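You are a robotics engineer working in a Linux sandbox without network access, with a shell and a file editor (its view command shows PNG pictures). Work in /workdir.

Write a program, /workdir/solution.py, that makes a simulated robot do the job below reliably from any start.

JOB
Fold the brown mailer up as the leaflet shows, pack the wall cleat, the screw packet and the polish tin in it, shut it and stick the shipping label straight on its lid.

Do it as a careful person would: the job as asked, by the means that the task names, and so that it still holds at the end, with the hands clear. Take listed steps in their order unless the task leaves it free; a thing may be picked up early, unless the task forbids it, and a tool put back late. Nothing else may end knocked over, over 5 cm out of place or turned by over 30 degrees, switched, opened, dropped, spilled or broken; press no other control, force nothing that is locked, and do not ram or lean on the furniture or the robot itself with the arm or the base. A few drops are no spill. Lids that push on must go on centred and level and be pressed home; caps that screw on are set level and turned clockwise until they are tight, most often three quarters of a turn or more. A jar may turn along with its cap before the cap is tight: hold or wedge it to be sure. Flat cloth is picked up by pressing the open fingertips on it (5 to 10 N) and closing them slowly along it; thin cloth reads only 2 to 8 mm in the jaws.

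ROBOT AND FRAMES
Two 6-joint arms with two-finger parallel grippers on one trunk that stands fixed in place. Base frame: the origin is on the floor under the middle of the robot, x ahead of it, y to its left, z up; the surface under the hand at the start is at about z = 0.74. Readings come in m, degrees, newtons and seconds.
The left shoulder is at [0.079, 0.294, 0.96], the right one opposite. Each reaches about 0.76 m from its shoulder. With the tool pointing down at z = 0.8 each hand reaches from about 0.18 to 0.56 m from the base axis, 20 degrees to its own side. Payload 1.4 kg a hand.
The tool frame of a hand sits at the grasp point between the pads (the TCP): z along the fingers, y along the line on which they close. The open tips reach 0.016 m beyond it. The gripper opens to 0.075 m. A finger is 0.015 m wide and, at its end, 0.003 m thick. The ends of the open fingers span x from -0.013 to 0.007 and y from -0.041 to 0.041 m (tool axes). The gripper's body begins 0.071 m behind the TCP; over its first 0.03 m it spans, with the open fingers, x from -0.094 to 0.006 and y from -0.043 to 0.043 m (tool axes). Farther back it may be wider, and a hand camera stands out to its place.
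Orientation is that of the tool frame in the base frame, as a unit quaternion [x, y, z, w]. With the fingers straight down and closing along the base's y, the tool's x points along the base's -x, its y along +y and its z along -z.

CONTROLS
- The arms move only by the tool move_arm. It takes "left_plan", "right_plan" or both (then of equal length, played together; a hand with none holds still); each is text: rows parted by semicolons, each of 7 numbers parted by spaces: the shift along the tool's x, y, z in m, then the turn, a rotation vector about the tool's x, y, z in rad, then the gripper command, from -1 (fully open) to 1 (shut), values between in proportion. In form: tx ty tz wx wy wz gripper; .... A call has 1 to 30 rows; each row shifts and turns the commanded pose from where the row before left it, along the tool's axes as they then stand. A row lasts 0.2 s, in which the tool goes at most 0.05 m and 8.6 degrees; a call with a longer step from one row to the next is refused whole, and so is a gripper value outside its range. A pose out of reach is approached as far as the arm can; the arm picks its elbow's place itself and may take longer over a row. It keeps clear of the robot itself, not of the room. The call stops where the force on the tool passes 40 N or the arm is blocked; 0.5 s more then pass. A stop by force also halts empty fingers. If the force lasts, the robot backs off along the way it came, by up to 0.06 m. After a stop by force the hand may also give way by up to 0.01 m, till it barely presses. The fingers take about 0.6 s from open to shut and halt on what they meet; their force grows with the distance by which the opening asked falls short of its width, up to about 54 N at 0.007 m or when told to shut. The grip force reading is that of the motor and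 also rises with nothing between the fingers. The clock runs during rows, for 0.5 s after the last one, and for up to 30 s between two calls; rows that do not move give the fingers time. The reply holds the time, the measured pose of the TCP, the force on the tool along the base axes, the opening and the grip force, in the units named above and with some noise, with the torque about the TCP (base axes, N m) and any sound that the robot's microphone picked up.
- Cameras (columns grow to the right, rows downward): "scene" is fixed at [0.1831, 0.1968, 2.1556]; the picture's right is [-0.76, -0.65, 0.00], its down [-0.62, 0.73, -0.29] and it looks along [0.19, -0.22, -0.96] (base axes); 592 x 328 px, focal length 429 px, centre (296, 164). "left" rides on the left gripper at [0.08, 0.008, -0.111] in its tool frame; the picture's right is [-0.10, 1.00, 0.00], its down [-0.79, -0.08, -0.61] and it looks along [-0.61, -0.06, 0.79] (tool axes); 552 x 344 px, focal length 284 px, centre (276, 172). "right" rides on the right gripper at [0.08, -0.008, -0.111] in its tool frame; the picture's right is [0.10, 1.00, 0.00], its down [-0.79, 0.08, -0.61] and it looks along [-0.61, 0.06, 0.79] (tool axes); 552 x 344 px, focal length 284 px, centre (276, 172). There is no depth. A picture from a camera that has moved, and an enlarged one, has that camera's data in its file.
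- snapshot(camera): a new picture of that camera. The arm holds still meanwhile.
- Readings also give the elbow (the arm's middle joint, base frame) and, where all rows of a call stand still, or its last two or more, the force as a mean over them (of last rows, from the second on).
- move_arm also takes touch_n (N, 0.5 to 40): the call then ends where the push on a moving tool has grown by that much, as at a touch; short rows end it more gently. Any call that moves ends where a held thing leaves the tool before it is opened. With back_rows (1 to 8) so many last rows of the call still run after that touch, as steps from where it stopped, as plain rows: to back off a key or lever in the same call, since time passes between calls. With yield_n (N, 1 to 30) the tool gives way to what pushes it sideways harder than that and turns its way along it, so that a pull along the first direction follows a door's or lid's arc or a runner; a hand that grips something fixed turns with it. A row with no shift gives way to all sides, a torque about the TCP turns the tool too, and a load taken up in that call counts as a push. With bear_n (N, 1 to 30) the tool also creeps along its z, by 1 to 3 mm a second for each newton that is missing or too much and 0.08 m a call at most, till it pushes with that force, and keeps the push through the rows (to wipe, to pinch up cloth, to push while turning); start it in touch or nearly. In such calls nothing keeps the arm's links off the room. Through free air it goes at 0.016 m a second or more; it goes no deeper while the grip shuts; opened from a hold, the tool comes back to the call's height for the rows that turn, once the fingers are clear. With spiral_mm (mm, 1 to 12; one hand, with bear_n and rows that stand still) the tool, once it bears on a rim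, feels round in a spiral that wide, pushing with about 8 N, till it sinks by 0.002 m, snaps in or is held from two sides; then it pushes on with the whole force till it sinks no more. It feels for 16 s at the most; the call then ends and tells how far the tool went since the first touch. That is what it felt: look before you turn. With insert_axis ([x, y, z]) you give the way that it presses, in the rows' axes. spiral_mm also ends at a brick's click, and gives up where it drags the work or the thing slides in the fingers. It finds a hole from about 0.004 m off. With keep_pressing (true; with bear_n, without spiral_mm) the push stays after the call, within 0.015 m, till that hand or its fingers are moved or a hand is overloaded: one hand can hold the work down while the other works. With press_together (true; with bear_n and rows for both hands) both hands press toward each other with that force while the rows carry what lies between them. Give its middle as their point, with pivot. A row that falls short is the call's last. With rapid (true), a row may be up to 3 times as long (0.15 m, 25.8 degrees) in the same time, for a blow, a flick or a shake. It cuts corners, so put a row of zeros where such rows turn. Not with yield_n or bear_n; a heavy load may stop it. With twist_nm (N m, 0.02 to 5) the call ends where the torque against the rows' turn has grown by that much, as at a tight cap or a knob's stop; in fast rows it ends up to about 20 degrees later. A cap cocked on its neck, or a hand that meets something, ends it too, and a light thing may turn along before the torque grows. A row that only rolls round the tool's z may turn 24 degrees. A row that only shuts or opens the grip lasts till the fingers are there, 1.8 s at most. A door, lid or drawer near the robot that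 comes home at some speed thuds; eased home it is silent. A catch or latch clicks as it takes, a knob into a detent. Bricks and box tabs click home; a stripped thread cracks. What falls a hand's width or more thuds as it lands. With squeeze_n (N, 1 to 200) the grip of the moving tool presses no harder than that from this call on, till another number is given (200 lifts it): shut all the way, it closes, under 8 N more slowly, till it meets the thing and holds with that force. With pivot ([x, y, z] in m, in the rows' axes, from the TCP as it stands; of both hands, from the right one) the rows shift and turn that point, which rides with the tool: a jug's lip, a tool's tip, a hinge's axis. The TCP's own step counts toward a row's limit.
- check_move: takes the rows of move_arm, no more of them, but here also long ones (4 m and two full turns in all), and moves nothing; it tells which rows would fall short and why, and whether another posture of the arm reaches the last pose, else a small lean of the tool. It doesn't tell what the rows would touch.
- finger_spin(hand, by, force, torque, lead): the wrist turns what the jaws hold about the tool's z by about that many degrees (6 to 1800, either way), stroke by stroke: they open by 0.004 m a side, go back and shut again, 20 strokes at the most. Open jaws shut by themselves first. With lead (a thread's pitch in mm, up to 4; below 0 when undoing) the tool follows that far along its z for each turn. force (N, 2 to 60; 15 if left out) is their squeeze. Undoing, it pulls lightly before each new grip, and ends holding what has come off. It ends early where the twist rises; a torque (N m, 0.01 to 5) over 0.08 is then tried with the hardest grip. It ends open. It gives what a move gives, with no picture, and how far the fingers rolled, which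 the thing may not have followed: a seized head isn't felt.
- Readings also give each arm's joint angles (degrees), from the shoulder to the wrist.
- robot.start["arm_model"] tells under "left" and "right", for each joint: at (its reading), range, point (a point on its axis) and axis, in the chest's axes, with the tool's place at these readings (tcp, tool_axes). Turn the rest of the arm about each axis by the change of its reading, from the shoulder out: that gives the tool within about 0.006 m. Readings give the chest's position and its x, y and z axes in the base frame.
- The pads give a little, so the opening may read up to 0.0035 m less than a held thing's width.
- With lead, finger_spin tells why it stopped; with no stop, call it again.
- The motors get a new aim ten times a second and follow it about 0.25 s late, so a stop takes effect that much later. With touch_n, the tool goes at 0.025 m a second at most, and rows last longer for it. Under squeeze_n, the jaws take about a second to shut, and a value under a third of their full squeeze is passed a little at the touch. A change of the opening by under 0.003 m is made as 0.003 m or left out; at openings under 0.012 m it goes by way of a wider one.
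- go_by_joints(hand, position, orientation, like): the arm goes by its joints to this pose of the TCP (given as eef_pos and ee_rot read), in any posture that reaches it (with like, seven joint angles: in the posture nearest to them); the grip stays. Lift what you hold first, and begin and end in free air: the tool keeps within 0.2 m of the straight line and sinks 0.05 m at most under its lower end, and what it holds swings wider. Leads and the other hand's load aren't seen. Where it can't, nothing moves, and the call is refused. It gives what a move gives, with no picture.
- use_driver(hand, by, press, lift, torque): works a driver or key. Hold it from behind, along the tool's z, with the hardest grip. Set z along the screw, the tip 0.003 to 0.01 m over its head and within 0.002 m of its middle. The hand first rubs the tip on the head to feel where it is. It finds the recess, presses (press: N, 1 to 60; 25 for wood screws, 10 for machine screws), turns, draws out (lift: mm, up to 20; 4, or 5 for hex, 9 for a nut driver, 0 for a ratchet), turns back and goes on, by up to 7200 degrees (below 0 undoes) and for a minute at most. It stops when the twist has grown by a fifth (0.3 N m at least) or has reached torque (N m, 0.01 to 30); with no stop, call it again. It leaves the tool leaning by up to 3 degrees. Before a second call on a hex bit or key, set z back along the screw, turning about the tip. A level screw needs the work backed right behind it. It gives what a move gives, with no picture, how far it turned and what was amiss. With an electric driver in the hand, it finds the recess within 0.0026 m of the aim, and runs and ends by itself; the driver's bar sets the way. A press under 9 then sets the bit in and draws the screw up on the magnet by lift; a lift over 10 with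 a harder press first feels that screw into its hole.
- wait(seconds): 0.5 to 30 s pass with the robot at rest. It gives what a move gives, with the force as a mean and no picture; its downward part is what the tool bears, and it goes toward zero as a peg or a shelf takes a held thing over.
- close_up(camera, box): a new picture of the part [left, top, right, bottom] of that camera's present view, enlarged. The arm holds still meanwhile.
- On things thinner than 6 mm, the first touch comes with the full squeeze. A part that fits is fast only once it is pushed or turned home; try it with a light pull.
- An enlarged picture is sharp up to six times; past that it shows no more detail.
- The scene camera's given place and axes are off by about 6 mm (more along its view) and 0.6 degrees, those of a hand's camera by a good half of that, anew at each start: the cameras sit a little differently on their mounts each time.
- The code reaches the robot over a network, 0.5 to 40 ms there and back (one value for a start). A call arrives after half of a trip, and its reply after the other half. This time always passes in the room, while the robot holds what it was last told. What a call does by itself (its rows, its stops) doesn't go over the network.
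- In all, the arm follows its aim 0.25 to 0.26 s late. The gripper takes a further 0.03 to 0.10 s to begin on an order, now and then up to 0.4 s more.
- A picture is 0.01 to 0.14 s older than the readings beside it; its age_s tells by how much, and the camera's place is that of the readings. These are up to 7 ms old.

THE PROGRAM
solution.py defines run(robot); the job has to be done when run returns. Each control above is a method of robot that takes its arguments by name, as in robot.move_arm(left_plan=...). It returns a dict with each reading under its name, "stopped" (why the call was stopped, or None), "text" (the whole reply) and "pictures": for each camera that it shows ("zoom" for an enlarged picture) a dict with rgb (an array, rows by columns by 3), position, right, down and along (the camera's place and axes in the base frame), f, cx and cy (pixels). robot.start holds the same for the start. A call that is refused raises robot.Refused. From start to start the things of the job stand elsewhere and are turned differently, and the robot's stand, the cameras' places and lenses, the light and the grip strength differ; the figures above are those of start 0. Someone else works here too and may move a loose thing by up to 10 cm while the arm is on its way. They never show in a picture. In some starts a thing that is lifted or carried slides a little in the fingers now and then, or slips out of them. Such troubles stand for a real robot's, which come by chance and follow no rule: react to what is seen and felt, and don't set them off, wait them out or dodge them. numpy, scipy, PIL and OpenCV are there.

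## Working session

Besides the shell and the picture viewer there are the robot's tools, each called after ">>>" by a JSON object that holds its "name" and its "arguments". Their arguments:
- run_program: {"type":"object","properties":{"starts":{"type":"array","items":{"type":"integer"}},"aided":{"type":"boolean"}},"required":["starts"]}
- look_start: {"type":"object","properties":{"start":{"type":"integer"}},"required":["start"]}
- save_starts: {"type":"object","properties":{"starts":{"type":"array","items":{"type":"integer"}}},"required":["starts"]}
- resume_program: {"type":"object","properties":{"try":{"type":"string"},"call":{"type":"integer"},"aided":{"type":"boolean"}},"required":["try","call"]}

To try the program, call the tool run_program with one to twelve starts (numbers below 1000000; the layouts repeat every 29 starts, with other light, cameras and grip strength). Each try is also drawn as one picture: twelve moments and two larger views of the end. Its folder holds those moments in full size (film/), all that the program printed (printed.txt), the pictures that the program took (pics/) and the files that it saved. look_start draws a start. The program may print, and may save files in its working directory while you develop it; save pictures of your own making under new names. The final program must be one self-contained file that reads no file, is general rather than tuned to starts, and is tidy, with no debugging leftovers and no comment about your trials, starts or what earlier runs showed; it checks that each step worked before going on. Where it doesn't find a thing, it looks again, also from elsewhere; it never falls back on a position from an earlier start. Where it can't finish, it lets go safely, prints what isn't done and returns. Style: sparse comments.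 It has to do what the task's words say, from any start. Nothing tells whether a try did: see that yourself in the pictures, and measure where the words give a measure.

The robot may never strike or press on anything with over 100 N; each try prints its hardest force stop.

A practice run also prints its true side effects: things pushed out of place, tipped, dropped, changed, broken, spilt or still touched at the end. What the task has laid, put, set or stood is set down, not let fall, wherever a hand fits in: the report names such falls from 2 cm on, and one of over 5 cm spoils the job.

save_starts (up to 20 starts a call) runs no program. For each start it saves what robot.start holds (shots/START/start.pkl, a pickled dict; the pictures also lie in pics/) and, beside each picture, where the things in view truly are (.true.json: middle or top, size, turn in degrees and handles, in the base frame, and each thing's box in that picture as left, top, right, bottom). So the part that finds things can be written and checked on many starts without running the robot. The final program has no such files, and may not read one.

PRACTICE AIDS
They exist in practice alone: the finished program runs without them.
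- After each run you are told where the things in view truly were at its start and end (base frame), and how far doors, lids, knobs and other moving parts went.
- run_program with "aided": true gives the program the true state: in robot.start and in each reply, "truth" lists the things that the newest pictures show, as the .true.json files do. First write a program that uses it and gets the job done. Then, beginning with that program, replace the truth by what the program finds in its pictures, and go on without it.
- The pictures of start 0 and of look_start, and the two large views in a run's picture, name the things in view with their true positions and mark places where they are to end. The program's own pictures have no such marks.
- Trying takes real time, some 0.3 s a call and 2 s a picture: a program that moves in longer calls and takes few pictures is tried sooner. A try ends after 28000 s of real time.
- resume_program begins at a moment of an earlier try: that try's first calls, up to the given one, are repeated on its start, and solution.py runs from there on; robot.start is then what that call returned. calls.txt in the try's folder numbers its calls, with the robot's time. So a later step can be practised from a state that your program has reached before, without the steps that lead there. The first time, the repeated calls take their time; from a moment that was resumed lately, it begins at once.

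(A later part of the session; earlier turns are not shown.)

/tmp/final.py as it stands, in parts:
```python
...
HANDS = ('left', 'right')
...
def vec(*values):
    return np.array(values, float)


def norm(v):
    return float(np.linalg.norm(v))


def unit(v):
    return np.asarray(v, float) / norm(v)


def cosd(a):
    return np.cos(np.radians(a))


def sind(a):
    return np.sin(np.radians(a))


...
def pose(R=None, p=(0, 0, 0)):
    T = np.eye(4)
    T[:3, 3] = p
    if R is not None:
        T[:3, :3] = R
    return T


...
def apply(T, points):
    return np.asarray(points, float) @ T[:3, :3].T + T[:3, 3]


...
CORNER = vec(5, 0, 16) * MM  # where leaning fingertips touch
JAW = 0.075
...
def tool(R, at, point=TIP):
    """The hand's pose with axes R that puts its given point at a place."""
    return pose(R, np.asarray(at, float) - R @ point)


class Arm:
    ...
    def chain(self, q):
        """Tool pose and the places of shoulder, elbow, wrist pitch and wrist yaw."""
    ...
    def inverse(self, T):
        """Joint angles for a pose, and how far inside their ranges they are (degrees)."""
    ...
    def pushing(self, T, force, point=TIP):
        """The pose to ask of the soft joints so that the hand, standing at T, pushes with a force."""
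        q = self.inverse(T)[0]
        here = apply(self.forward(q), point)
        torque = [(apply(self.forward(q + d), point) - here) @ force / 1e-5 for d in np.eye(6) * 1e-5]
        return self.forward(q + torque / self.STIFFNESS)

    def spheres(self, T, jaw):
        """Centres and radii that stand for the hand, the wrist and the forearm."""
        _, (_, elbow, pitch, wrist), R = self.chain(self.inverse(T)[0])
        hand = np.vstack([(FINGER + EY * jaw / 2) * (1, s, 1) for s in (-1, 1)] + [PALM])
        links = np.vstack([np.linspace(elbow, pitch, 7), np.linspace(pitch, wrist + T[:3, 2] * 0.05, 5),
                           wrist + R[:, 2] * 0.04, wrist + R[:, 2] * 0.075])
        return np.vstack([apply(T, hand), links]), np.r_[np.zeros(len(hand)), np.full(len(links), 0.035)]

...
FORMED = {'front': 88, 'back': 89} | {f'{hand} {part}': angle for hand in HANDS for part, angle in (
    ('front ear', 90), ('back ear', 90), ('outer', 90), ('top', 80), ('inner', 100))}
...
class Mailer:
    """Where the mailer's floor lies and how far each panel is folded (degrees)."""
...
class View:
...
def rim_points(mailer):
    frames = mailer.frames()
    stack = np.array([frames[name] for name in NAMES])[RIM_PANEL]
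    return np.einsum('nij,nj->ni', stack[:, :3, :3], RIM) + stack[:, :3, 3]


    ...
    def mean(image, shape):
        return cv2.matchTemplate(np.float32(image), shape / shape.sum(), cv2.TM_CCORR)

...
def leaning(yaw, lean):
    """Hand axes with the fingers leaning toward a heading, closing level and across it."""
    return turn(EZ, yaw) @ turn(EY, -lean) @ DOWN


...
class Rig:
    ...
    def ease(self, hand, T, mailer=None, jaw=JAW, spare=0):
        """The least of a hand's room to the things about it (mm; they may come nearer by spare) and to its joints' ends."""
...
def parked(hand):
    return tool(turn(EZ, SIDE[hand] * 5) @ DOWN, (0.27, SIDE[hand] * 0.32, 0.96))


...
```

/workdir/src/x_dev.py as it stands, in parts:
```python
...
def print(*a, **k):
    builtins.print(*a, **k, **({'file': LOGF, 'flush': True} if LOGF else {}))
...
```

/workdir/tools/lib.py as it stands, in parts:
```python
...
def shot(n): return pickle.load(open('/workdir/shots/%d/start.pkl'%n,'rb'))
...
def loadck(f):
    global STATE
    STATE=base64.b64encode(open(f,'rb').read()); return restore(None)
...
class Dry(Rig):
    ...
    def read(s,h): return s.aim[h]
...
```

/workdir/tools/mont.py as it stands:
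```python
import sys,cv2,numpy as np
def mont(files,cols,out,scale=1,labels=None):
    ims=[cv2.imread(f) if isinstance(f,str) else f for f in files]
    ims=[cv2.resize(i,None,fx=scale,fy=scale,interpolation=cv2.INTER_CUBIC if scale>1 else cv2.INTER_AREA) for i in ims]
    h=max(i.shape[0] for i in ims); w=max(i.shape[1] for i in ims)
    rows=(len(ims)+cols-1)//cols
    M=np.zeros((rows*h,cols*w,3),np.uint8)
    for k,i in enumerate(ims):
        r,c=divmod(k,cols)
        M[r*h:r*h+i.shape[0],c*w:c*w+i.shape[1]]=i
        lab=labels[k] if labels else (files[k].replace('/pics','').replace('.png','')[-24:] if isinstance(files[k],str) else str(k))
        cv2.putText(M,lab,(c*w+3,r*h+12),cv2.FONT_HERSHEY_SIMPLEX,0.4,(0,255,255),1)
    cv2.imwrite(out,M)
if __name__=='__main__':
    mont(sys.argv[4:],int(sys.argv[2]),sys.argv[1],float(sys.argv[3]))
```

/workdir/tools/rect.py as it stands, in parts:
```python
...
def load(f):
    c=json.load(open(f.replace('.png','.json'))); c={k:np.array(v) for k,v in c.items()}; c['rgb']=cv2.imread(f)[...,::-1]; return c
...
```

View /tmp/v1.png

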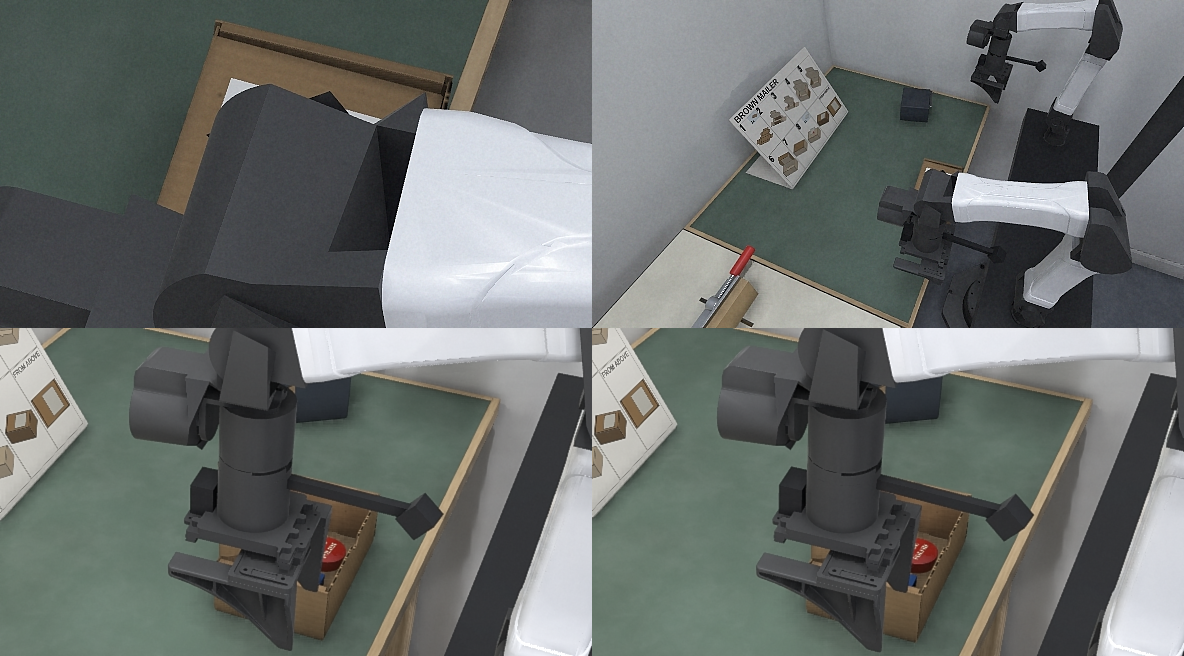

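```bash
cd /workdir && cat > /tmp/d1.py <<'EOF'
exec(open('/workdir/tools/lib.py').read())
def covers(arm,T,eye,points):
    c,r=arm.spheres(T,JAW); _,(s,e,_,_),_=arm.chain(arm.inverse(T)[0])
    c=np.vstack([c,np.linspace(s,e,6)]); r=np.r_[np.maximum(r+0.01,0.015),[0.045]*6]
    d=points-eye; d/=np.linalg.norm(d,axis=1)[:,None]
    off=np.linalg.norm(np.cross((c-eye)[None],d[:,None]),axis=2)
    return (off<r).any(1).mean()
seen=set()
for d in sorted(glob.glob('/workdir/runs/09[0-6]_start*')+glob.glob('/workdir/runs/08[0-9]_start*'),key=lambda d:(int(d.split('start')[1])%29,-int(d.split('start')[1]))):
    n=int(d.split('start')[1])
    if not os.path.exists(d+'/ck_1.pkl') or n in seen: continue
    seen.add(n)
    try: rig,st=loadck(d+'/ck_1.pkl'); S=st['stations']; S.shutting
    except Exception: continue
    eye=rig.scene.T[:3,3]; o=[]
    for m in (Mailer(S.flat),Mailer(S.packing,FORMED),Mailer(S.shutting,FORMED)):
        P=rim_points(m)[::4]; o.append('%.2f/%.2f'%tuple(covers(rig.arm[h],parked(h),eye,P) for h in HANDS))
    print(n%29,n,(eye*100).round(),*o)
EOF
python3 /tmp/d1.py
```

```text
0 348 [ 35.  -5. 185.] 0.00/0.00 0.00/0.00 0.00/0.00
0 0 [ 18.  19. 216.] 0.00/0.00 0.00/0.00 0.00/0.00
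1 378 [ 29.  -8. 189.] 0.00/0.00 0.00/0.00 0.00/0.00
1 1 [ 28.   5. 182.] 0.00/0.00 0.00/0.00 0.00/0.00
2 379 [  7.  95. 154.] 0.54/0.00 0.84/0.00 0.91/0.00
2 350 [ 32.   9. 178.] 0.00/0.00 0.00/0.00 0.00/0.00
2 2 [ 15.   3. 213.] 0.00/0.00 0.00/0.00 0.00/0.00
3 380 [ 38. -12. 186.] 0.00/0.00 0.00/0.00 0.00/0.00
3 3 [ 34. -11. 189.] 0.00/0.00 0.00/0.00 0.00/0.00
4 381 [  4.   8. 180.] 0.00/0.00 0.00/0.00 0.00/0.00
4 323 [  8.  -3. 180.] 0.00/0.00 0.00/0.00 0.00/0.00
4 4 [ 20. -14. 182.] 0.00/0.00 0.00/0.00 0.00/0.00
5 353 [ 26.  32. 182.] 0.02/0.00 0.00/0.00 0.00/0.00
5 324 [ 27. -26. 183.] 0.00/0.00 0.00/0.00 0.00/0.00
5 5 [ 20. -16. 184.] 0.00/0.00 0.00/0.00 0.00/0.00
6 354 [ 24. -12. 182.] 0.00/0.00 0.00/0.00 0.00/0.00
6 325 [ 32.  -1. 190.] 0.00/0.00 0.00/0.00 0.00/0.00
6 6 [ 36. -10. 184.] 0.00/0.00 0.00/0.00 0.00/0.00
7 384 [ 33.  25. 184.] 0.00/0.00 0.00/0.00 0.00/0.00
7 7 [ 30.  -3. 187.] 0.00/0.00 0.00/0.00 0.00/0.00
8 385 [ 25.  65. 168.] 0.60/0.00 0.51/0.00 0.63/0.00
8 356 [ 36. -33. 184.] 0.00/0.02 0.00/0.00 0.00/0.00
8 327 [ 39. -39. 178.] 0.00/0.03 0.00/0.00 0.00/0.00
8 8 [ 29. -21. 181.] 0.00/0.00 0.00/0.00 0.00/0.00
9 357 [ 24.  -2. 189.] 0.00/0.00 0.00/0.00 0.00/0.00
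9 9 [ 25.  43. 185.] 0.12/0.00 0.00/0.00 0.00/0.00
10 387 [ 28.  -5. 182.] 0.00/0.00 0.00/0.00 0.00/0.00
10 10 [ 25.   1. 182.] 0.00/0.00 0.00/0.00 0.00/0.00
11 359 [ 26. -37. 178.] 0.00/0.03 0.00/0.00 0.00/0.00
11 330 [ 34.  77. 142.] 0.44/0.00 0.82/0.00 0.70/0.00
11 11 [ 19.  20. 182.] 0.00/0.00 0.00/0.00 0.00/0.00
12 331 [ 25.  31. 186.] 0.02/0.00 0.00/0.00 0.00/0.00
12 12 [ 25.  28. 183.] 0.02/0.00 0.00/0.00 0.00/0.00
13 390 [ 17. -20. 182.] 0.00/0.00 0.00/0.00 0.00/0.00
13 13 [ 31. -11. 186.] 0.00/0.00 0.00/0.00 0.00/0.00
14 333 [  8.  -7. 218.] 0.00/0.00 0.00/0.00 0.00/0.00
14 14 [ 18.   4. 185.] 0.00/0.00 0.00/0.00 0.00/0.00
15 392 [ 27. -10. 185.] 0.00/0.00 0.00/0.00 0.00/0.00
15 15 [ 32. -18. 184.] 0.00/0.00 0.00/0.00 0.00/0.00
16 16 [ 27. -20. 180.] 0.00/0.00 0.00/0.00 0.00/0.00
17 394 [ 34. -26. 190.] 0.00/0.12 0.00/0.00 0.00/0.00
17 336 [ 13. -10. 222.] 0.00/0.08 0.00/0.00 0.00/0.00
17 17 [ 17.   5. 186.] 0.00/0.02 0.00/0.00 0.00/0.00
18 18 [ 25.  12. 184.] 0.00/0.00 0.00/0.00 0.00/0.00
19 19 [ 24.   8. 184.] 0.00/0.00 0.00/0.00 0.00/0.00
20 397 [ 21.  17. 186.] 0.00/0.00 0.00/0.00 0.00/0.00
20 368 [  1.   7. 181.] 0.00/0.00 0.00/0.00 0.00/0.00
20 20 [ 19.  -7. 186.] 0.00/0.00 0.00/0.00 0.00/0.00
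21 21 [ 13.   9. 187.] 0.00/0.00 0.00/0.00 0.00/0.00
22 399 [ 32.  -1. 186.] 0.00/0.00 0.00/0.00 0.00/0.00
22 341 [ 32.  -1. 188.] 0.00/0.00 0.00/0.00 0.00/0.00
22 22 [ 14. -21. 218.] 0.00/0.00 0.00/0.00 0.00/0.00
23 23 [  1.  -4. 180.] 0.00/0.00 0.00/0.00 0.00/0.00
24 372 [  6.  -9. 176.] 0.00/0.00 0.00/0.00 0.00/0.00
24 343 [ 13. -22. 218.] 0.00/0.00 0.00/0.00 0.00/0.00
24 24 [  4.  -8. 174.] 0.00/0.00 0.00/0.00 0.00/0.00
25 373 [ 21. -17. 183.] 0.00/0.00 0.00/0.00 0.00/0.00
25 25 [ 26.  -9. 183.] 0.00/0.00 0.00/0.00 0.00/0.00
26 374 [ 32.   3. 187.] 0.00/0.00 0.00/0.00 0.00/0.00
26 345 [ -5. -15. 211.] 0.00/0.00 0.00/0.00 0.00/0.00
27 346 [ 24. -14. 186.] 0.00/0.00 0.00/0.00 0.00/0.00
27 27 [ -1. -21. 214.] 0.00/0.00 0.00/0.00 0.00/0.00
28 376 [ 31. -29. 181.] 0.00/0.00 0.00/0.00 0.00/0.00
28 28 [ 25.  -0. 186.] 0.00/0.00 0.00/0.00 0.00/0.00
```

>>> {"name": "save_starts", "arguments": {"starts": [1000,1001,1002,1003,1004,1005,1006,1007,1008,1009,1010,1011,1012,1013,1014,1015,1016,1017,1018,1019]}}

```text
shots/1000: start.pkl, pics/000_scene.true.json, pics/000_right.true.json, pics/000_left.true.json
shots/1001: start.pkl, pics/000_scene.true.json, pics/000_right.true.json, pics/000_left.true.json
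shots/1002: start.pkl, pics/000_scene.true.json, pics/000_right.true.json, pics/000_left.true.json
shots/1003: start.pkl, pics/000_scene.true.json, pics/000_right.true.json, pics/000_left.true.json
shots/1004: start.pkl, pics/000_scene.true.json, pics/000_right.true.json, pics/000_left.true.json
shots/1005: start.pkl, pics/000_scene.true.json, pics/000_right.true.json, pics/000_left.true.json
shots/1006: start.pkl, pics/000_scene.true.json, pics/000_right.true.json, pics/000_left.true.json
shots/1007: start.pkl, pics/000_scene.true.json, pics/000_right.true.json, pics/000_left.true.json
shots/1008: start.pkl, pics/000_scene.true.json, pics/000_right.true.json, pics/000_left.true.json
shots/1009: start.pkl, pics/000_scene.true.json, pics/000_right.true.json, pics/000_left.true.json
shots/1010: start.pkl, pics/000_scene.true.json, pics/000_right.true.json, pics/000_left.true.json
shots/1011: start.pkl, pics/000_scene.true.json, pics/000_right.true.json, pics/000_left.true.json
shots/1012: start.pkl, pics/000_scene.true.json, pics/000_right.true.json, pics/000_left.true.json
shots/1013: start.pkl, pics/000_scene.true.json, pics/000_right.true.json, pics/000_left.true.json
shots/1014: start.pkl, pics/000_scene.true.json, pics/000_right.true.json, pics/000_left.true.json
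shots/1015: start.pkl, pics/000_scene.true.json, pics/000_right.true.json, pics/000_left.true.json
shots/1016: start.pkl, pics/000_scene.true.json, pics/000_right.true.json, pics/000_left.true.json
shots/1017: start.pkl, pics/000_scene.true.json, pics/000_right.true.json, pics/000_left.true.json
shots/1018: start.pkl, pics/000_scene.true.json, pics/000_right.true.json, pics/000_left.true.json
shots/1019: start.pkl, pics/000_scene.true.json, pics/000_right.true.json, pics/000_left.true.json
```

>>> {"name": "save_starts", "arguments": {"starts": [1020,1021,1022,1023,1024,1025,1026,1027,1028,1029,1030,1031,1032,1033,1034,1035,1036,1037,1038,1039]}}

```text
shots/1020: start.pkl, pics/000_scene.true.json, pics/000_right.true.json, pics/000_left.true.json
shots/1021: start.pkl, pics/000_scene.true.json, pics/000_right.true.json, pics/000_left.true.json
shots/1022: start.pkl, pics/000_scene.true.json, pics/000_right.true.json, pics/000_left.true.json
shots/1023: start.pkl, pics/000_scene.true.json, pics/000_right.true.json, pics/000_left.true.json
shots/1024: start.pkl, pics/000_scene.true.json, pics/000_right.true.json, pics/000_left.true.json
shots/1025: start.pkl, pics/000_scene.true.json, pics/000_right.true.json, pics/000_left.true.json
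shots/1026: start.pkl, pics/000_scene.true.json, pics/000_right.true.json, pics/000_left.true.json
shots/1027: start.pkl, pics/000_scene.true.json, pics/000_right.true.json, pics/000_left.true.json
shots/1028: start.pkl, pics/000_scene.true.json, pics/000_right.true.json, pics/000_left.true.json
shots/1029: start.pkl, pics/000_scene.true.json, pics/000_right.true.json, pics/000_left.true.json
shots/1030: start.pkl, pics/000_scene.true.json, pics/000_right.true.json, pics/000_left.true.json
shots/1031: start.pkl, pics/000_scene.true.json, pics/000_right.true.json, pics/000_left.true.json
shots/1032: start.pkl, pics/000_scene.true.json, pics/000_right.true.json, pics/000_left.true.json
shots/1033: start.pkl, pics/000_scene.true.json, pics/000_right.true.json, pics/000_left.true.json
shots/1034: start.pkl, pics/000_scene.true.json, pics/000_right.true.json, pics/000_left.true.json
shots/1035: start.pkl, pics/000_scene.true.json, pics/000_right.true.json, pics/000_left.true.json
shots/1036: start.pkl, pics/000_scene.true.json, pics/000_right.true.json, pics/000_left.true.json
shots/1037: start.pkl, pics/000_scene.true.json, pics/000_right.true.json, pics/000_left.true.json
shots/1038: start.pkl, pics/000_scene.true.json, pics/000_right.true.json, pics/000_left.true.json
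shots/1039: start.pkl, pics/000_scene.true.json, pics/000_right.true.json, pics/000_left.true.json
```

```bash
cd /workdir; python3 - <<'EOF'
exec(open('/workdir/tools/lib.py').read())
o=[]
for n in sorted(map(int,os.listdir('/workdir/shots'))):
    p=shot(n)['pictures']['scene']; e=np.array(p['position'])
    if abs(e[1])>0.38 or e[0]>0.45 or e[0]<-0.05 or e[2]<1.7: o.append('%d(L%d) %s f%d'%(n,n%29,(e*100).round(),p['f']))
print(len(os.listdir('/workdir/shots')),o)
EOF
```

```text
89 ['9(L9) [ 25.  43. 186.] f347', '120(L4) [-11. -25. 208.] f450', '293(L3) [ -6.  85. 162.] f450', '1029(L14) [ -8. -26. 212.] f400']
```

```bash
cd /workdir && cat > /tmp/d2.py <<'EOF'
exec(open('/tmp/d1.py').read().split('seen=set()')[0])
rig,st=loadck('/workdir/runs/096_start379/ck_1.pkl'); S=st['stations']
eyes=[vec(7,95,154),vec(25,65,168),vec(34,77,142),vec(-6,85,162),vec(25,43,186)]
Ms=(Mailer(S.flat),Mailer(S.packing,FORMED),Mailer(S.shutting,FORMED)); arm=rig.arm['left']; res=[]
for b,rad,z in itertools.product((-60,-45,30,45,60,75,90,105,120),(0.16,0.2,0.26),(0.92,0.96,1.02)):
    T=tool(leaning(b,0),arm.base*(1,1,0)+vec(rad*cosd(b),rad*sind(b),z)); e=rig.ease('left',T)
    if e<10: continue
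    c=np.array([[covers(arm,T,eye/100,rim_points(m)[::6]) for m in Ms] for eye in eyes])
    res.append((round(c.mean(),2),b,rad,z,round(e),(c*100).round().astype(int).tolist()))
for r in sorted(res)[:8]: print(r)
for b in (-60,-45,45,60,75,90): print(min([r for r in res if r[1]==b],default=b))
print(np.degrees(arm.limits[0]), parked('left')[:3,3]-arm.base)
ims=[cv2.imread(sorted(glob.glob(p))[0]) for p in ('/workdir/shots/293/pics/*scene.png','/workdir/runs/096_start379/pics/002_scene.png')]
cv2.imwrite('/tmp/v1.png',np.hstack([cv2.resize(i,(592,328)) for i in ims]))
EOF
python3 /tmp/d2.py
```

```text
(np.float64(0.0), 105, 0.16, 0.92, 64, [[0, 0, 0], [0, 0, 0], [0, 0, 0], [2, 0, 0], [0, 0, 0]])
(np.float64(0.0), 105, 0.16, 0.96, 36, [[0, 0, 0], [0, 0, 0], [0, 0, 0], [2, 0, 0], [0, 0, 0]])
(np.float64(0.0), 105, 0.2, 0.92, 66, [[0, 0, 0], [0, 0, 0], [0, 0, 0], [2, 0, 0], [0, 0, 0]])
(np.float64(0.0), 105, 0.2, 0.96, 41, [[0, 0, 0], [0, 0, 0], [0, 0, 0], [2, 0, 0], [0, 0, 0]])
(np.float64(0.0), 105, 0.26, 0.92, 66, [[0, 0, 0], [0, 0, 0], [0, 0, 0], [2, 0, 0], [0, 0, 0]])
(np.float64(0.0), 105, 0.26, 0.96, 41, [[0, 0, 0], [0, 0, 0], [0, 0, 0], [2, 0, 0], [0, 0, 0]])
(np.float64(0.0), 120, 0.16, 0.92, 64, [[0, 0, 0], [0, 0, 0], [0, 0, 0], [2, 0, 0], [0, 0, 0]])
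(np.float64(0.0), 120, 0.16, 0.96, 36, [[0, 0, 0], [0, 0, 0], [0, 0, 0], [2, 0, 0], [0, 0, 0]])
(np.float64(0.03), -60, 0.16, 0.92, 64, [[6, 0, 0], [3, 0, 0], [0, 0, 0], [19, 8, 9], [4, 0, 0]])
(np.float64(0.11), -45, 0.16, 0.96, 36, [[13, 8, 6], [12, 4, 1], [0, 0, 0], [27, 34, 26], [18, 10, 8]])
(np.float64(0.28), 45, 0.16, 0.92, 47, [[70, 62, 68], [0, 0, 0], [2, 0, 0], [76, 70, 73], [0, 0, 0]])
(np.float64(0.17), 60, 0.16, 0.92, 58, [[43, 26, 27], [0, 0, 0], [0, 0, 0], [59, 50, 55], [0, 0, 0]])
(np.float64(0.06), 75, 0.16, 0.92, 64, [[8, 0, 0], [0, 0, 0], [0, 0, 0], [36, 22, 23], [0, 0, 0]])
(np.float64(0.01), 90, 0.16, 0.92, 64, [[0, 0, 0], [0, 0, 0], [0, 0, 0], [11, 0, 0], [0, 0, 0]])
[-148.  173.] [0.2 0.  0. ]
```

View /tmp/v1.png

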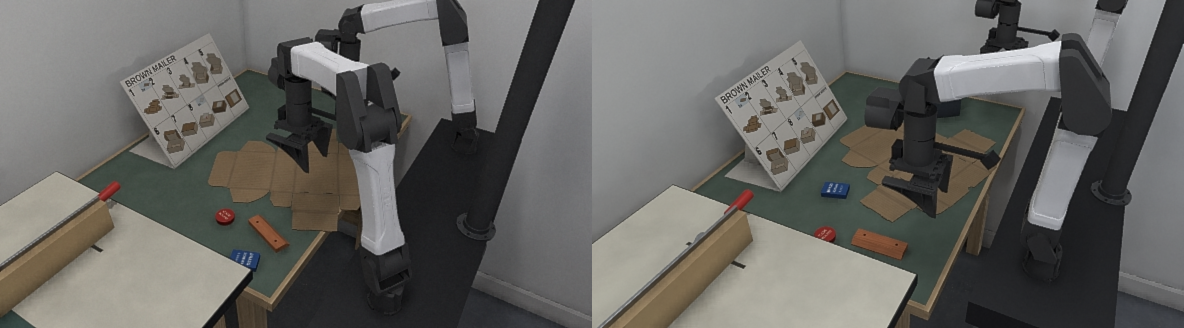

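```bash
cd /workdir && cat > /tmp/s2.py <<'EOF'
exec(open('/workdir/tools/lib.py').read())
def C(arm,T):
    p=apply(T,CORNER); return np.stack([(apply(arm.pushing(T,e*0.1,CORNER),CORNER)-p)*1e4 for e in np.eye(3)],1)
P=lambda r,h:pose(Rotation.from_quat(r[h+'_ee_rot']).as_matrix(),r[h+'_eef_pos'])
for d in sorted(glob.glob('/workdir/runs/096_*')+glob.glob('/workdir/runs/095_start368')):
    L={n:(a,r) for n,a,r,o in pickle.load(open(d+'/log.pkl','rb'))}; lines=open(d+'/log.txt').read().split('\n')
    rig,_=loadck(d+'/ck_1.pkl')
    for i,l in enumerate(lines):
        m=re.match(r'\[(\d+)\] shove',l)
        if m and 'steer' in lines[i-1]:
            n=int(m[1]); n2=min(k for k in L if k>n); o=[]
            for h in HANDS:
                A,B=P(L[n][1],h),P(L[n2][1],h); F=np.array(L[n2][1][h+'_contact_force']); arm=rig.arm[h]
                w=apply(B,CORNER)-apply(A,CORNER); w[2]=0; ln=norm(w); w=unit(w); c=C(arm,A)
                o.append('%s (%3.0f %4.0f) len%4.0f dir%4.0f lean%3.0f to%4.0f r%4.1f max%4.1f@%4.0f z%.2f N%5.1f>%5.1f'%(h[0],*A[:2,3]*1000,ln*1000,np.degrees(np.arctan2(w[1],w[0])),np.degrees(np.arccos(-A[2,2])),np.degrees(np.arctan2(A[1,2],A[0,2])),c[2]@w/c[2,2],norm(c[2,:2])/c[2,2],np.degrees(np.arctan2(c[2,1],c[2,0])),c[2,2],L[n][1][h+'_contact_force'][2],F[2]))
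            print(d[-3:],' | '.join(o),(L[n2][1]['stopped'] or '')[15:23])
EOF
python3 /tmp/s2.py; grep -A2 "steer" runs/096_start390/log.txt | cut -c1-150
```

```text
368 l (340  149) len  16 dir  67 lean 15 to -23 r-0.2 max 1.8@ -30 z0.54 N 10.7>  7.5 | r (303 -263) len  14 dir  53 lean 15 to  52 r 1.7 max 2.3@  12 z0.33 N 11.5>  5.1 9 (right
368 l (343  158) len  20 dir  68 lean 15 to -23 r-0.2 max 1.8@ -28 z0.54 N  5.9>  4.8 | r (306 -255) len  20 dir  47 lean 15 to  51 r 1.9 max 2.2@  13 z0.34 N  8.9>  3.6 8 (right
368 l (349  170) len  25 dir  74 lean 15 to -24 r-0.3 max 1.9@ -26 z0.55 N  7.5>  4.8 | r (314 -240) len  24 dir  50 lean 15 to  52 r 1.8 max 2.2@  16 z0.37 N  8.8>  4.6 11 (righ
368 l (355  184) len  12 dir  83 lean 16 to -23 r-0.5 max 1.9@ -23 z0.55 N  8.4>  3.2 | r (328 -228) len  14 dir  50 lean 15 to  23 r 1.8 max 2.1@  18 z0.42 N 10.6>  4.8 9 (right
378 l (521  213) len 159 dir-176 lean 13 to -17 r-0.9 max 0.9@ -10 z1.09 N  6.2> 11.3 | r (406 -117) len  65 dir  -5 lean 17 to  23 r 1.2 max 1.5@  29 z0.83 N 10.5> 10.1 
379 l (471  143) len 141 dir 151 lean 15 to -17 r-1.1 max 1.2@ -21 z0.99 N  7.9>  9.6 | r (349 -255) len  48 dir  83 lean 14 to  24 r 0.5 max 2.0@   9 z0.45 N 12.6> 18.0 
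379 l (397  202) len  41 dir 171 lean 15 to -16 r-1.6 max 1.6@ -16 z0.65 N  9.5> 11.0 | r (359 -213) len   7 dir 125 lean 15 to  24 r-0.6 max 1.8@  17 z0.51 N  6.7> 12.6 
380 l (333   56) len 152 dir  79 lean 19 to -27 r-0.9 max 1.7@ -44 z0.81 N  6.3>  7.0 | r (531 -297) len 201 dir 154 lean 16 to   4 r-1.0 max 1.1@  -6 z1.17 N  6.5>  9.6 
381 l (271  180) len  45 dir  82 lean 13 to -87 r-0.6 max 1.6@ -28 z0.29 N 14.3> 17.8 | r (508 -134) len  43 dir 132 lean 14 to  25 r-0.3 max 1.0@  24 z1.15 N  6.4> 10.3 
384 l (443  188) len  93 dir 167 lean 15 to -13 r-1.3 max 1.3@ -13 z0.82 N  6.4> 11.0 | r (532 -190) len 104 dir  69 lean 12 to  17 r 0.4 max 0.8@  10 z1.14 N  8.8>  5.0 
385 l (583  132) len 230 dir 178 lean 23 to -19 r-1.0 max 1.1@ -18 z1.76 N  6.0>  7.0 | r (347 -198) len 151 dir -18 lean 14 to  19 r 1.4 max 1.8@  20 z0.48 N  9.5>  5.6 
385 l (498  151) len 159 dir-172 lean 11 to -18 r-0.7 max 0.8@ -18 z1.04 N  6.8> 12.9 | r (386 -239) len 181 dir  10 lean  8 to  16 r 0.8 max 0.8@   6 z0.53 N  7.0>  8.8 
385 l (566  148) len 182 dir 164 lean 12 to -18 r-0.7 max 0.7@ -16 z1.35 N  8.5>  9.5 | r (402 -201) len 161 dir  18 lean  9 to  18 r 0.8 max 0.8@  16 z0.61 N  7.0>  6.3 
385 l (414  204) len  60 dir 166 lean 11 to -18 r-1.1 max 1.1@ -14 z0.65 N  5.3> 11.4 | r (533 -167) len  75 dir  61 lean 15 to  18 r 0.7 max 0.9@  16 z1.21 N  7.1>  8.2 
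387 l (499  183) len 144 dir 168 lean 14 to -13 r-1.0 max 1.0@ -11 z1.04 N  6.2> 14.1 | r (498 -204) len 127 dir  54 lean 15 to  23 r 0.8 max 1.1@  15 z1.02 N  6.6>  6.8 
390 l (418  114) len  11 dir 125 lean 14 to -20 r-1.1 max 1.2@ -28 z0.81 N  7.8>  3.2 | r (325 -296) len   9 dir  66 lean 14 to  16 r 0.8 max 2.2@  -1 z0.38 N  6.9>  4.1 8 (right
390 l (414  123) len  17 dir 130 lean 13 to -20 r-1.1 max 1.2@ -27 z0.78 N  5.7>  2.9 | r (328 -288) len  10 dir  64 lean 14 to  17 r 1.0 max 2.2@   1 z0.39 N  9.9>  4.6 9 (right
390 l (408  132) len  75 dir 129 lean 13 to -19 r-1.1 max 1.3@ -26 z0.74 N  6.6>  9.4 | r (332 -280) len  49 dir  70 lean 14 to  16 r 0.8 max 2.1@   2 z0.39 N  8.1> 18.2 
390 l (372  174) len  30 dir 130 lean 13 to -20 r-1.3 max 1.5@ -23 z0.57 N  8.7>  9.1 | r (346 -244) len  21 dir  74 lean 14 to  16 r 0.8 max 2.0@   9 z0.45 N 10.8> 22.9 
392 l (434  100) len 137 dir-169 lean 15 to -49 r-0.9 max 1.2@ -28 z0.92 N  8.6> 11.9 | r (279 -256) len 210 dir  -2 lean  4 to 116 r-0.6 max 1.0@-130 z0.34 N  7.5>  7.4 
392 l (515  136) len 185 dir 177 lean 15 to -20 r-1.0 max 1.0@ -20 z1.19 N  7.8> 13.2 | r (342 -216) len 159 dir   3 lean  7 to  43 r 0.5 max 0.5@  33 z0.43 N  9.3>  9.7 
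392 l (492  176) len 141 dir 168 lean 15 to -18 r-1.1 max 1.1@ -16 z1.03 N  6.7>  7.9 | r (491 -213) len 127 dir  50 lean 13 to  30 r 0.8 max 0.9@  14 z0.94 N  6.2>  7.0 
392 l (376  207) len  20 dir-145 lean 15 to -18 r-1.1 max 1.7@ -16 z0.57 N  8.1> 13.2 | r (334 -210) len  24 dir -29 lean 12 to  30 r 1.0 max 1.7@  22 z0.41 N 10.2> 14.8 
394 l (469  -11) len 157 dir 140 lean 18 to -19 r-1.0 max 1.0@ -37 z1.40 N  6.9> 11.2 | r (412 -414) len 114 dir 118 lean 15 to  14 r-1.1 max 1.5@ -19 z0.72 N  7.9> 13.5 
394 l (377   76) len  33 dir 156 lean 18 to -17 r-1.5 max 1.5@ -34 z0.84 N  6.9>  9.7 | r (363 -333) len  20 dir 125 lean 15 to  15 r-1.3 max 2.0@  -7 z0.51 N  7.7> 12.9 
397 l (337  150) len  65 dir  70 lean 15 to -23 r-0.3 max 1.9@ -30 z0.54 N  9.8> 13.4 | r (513 -191) len 108 dir  57 lean 15 to  23 r 0.8 max 1.1@  16 z1.11 N  7.7>  6.4 
399 l (541  110) len  72 dir   5 lean 32 to -25 r 1.1 max 1.2@ -22 z2.00 N  6.0>  4.4 | r (545 -280) len 308 dir 145 lean  4 to  32 r-0.5 max 0.5@ -30 z1.18 N  9.1> 16.1 
399 l (468  166) len 132 dir -31 lean 20 to -49 r 1.3 max 1.4@ -20 z1.04 N  7.7>  7.1 | r (456 -212) len 106 dir 174 lean 16 to  18 r-1.3 max 1.4@  10 z0.88 N  6.5> 11.8 
[126] steer -210 0 210 0 6 6 [352. -15.] -90.0
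[134] shove 6 [-1.4  0.7 -2.9] [ 1.8 -1.4  8.6] 15 [-2.4 -1.1 -0.9] [-0.3  1.   5.8] 15
  [135] STOPPED stopped in row 8 (right hand): the force on the tool passed its limit at 40 N (the readings are from after the stop); the commanded po
--
[147] steer -210 0 210 0 6 6 [352. -15.] -90.0
[156] shove 6 [-1.9  1.4 -2.7] [-3.1  1.4  5.5] 15 [-1.2 -0.1 -1.1] [-0.3 -0.6  9.3] 15
  [157] STOPPED stopped in row 9 (right hand): the force on the tool passed its limit at 40 N (the readings are from after the stop); the commanded po
--
[169] steer -210 0 210 0 5 5 [352. -15.] -90.0
[178] shove 5 [-1.5  0.5 -2.7] [-0.3 -0.3  6.4] 15 [-0.   0.1 -1.2] [-3.3 -0.5  7.5] 15
[179]   end [ 6.9 -2.6 -3.5] [ 5.4 -5.9  9.4] [-3.9 -9.  -1.4] [-3.8 -6.8 18.2]
--
[186] steer -210 0 210 0 3 3 [352. -15.] -90.0
[196] shove 3 [-4.5  0.7 -2.8] [ 0.7 -0.5  8.9] 15 [-1.9 -0.3 -1.5] [ 1.  -0.1 11.3] 15
[197]   end [-1.3  2.7 -3.7] [ 3.9 -5.5  9.1] [-1.6 -0.  -2.5] [-4.3 -8.4 22.9]
```

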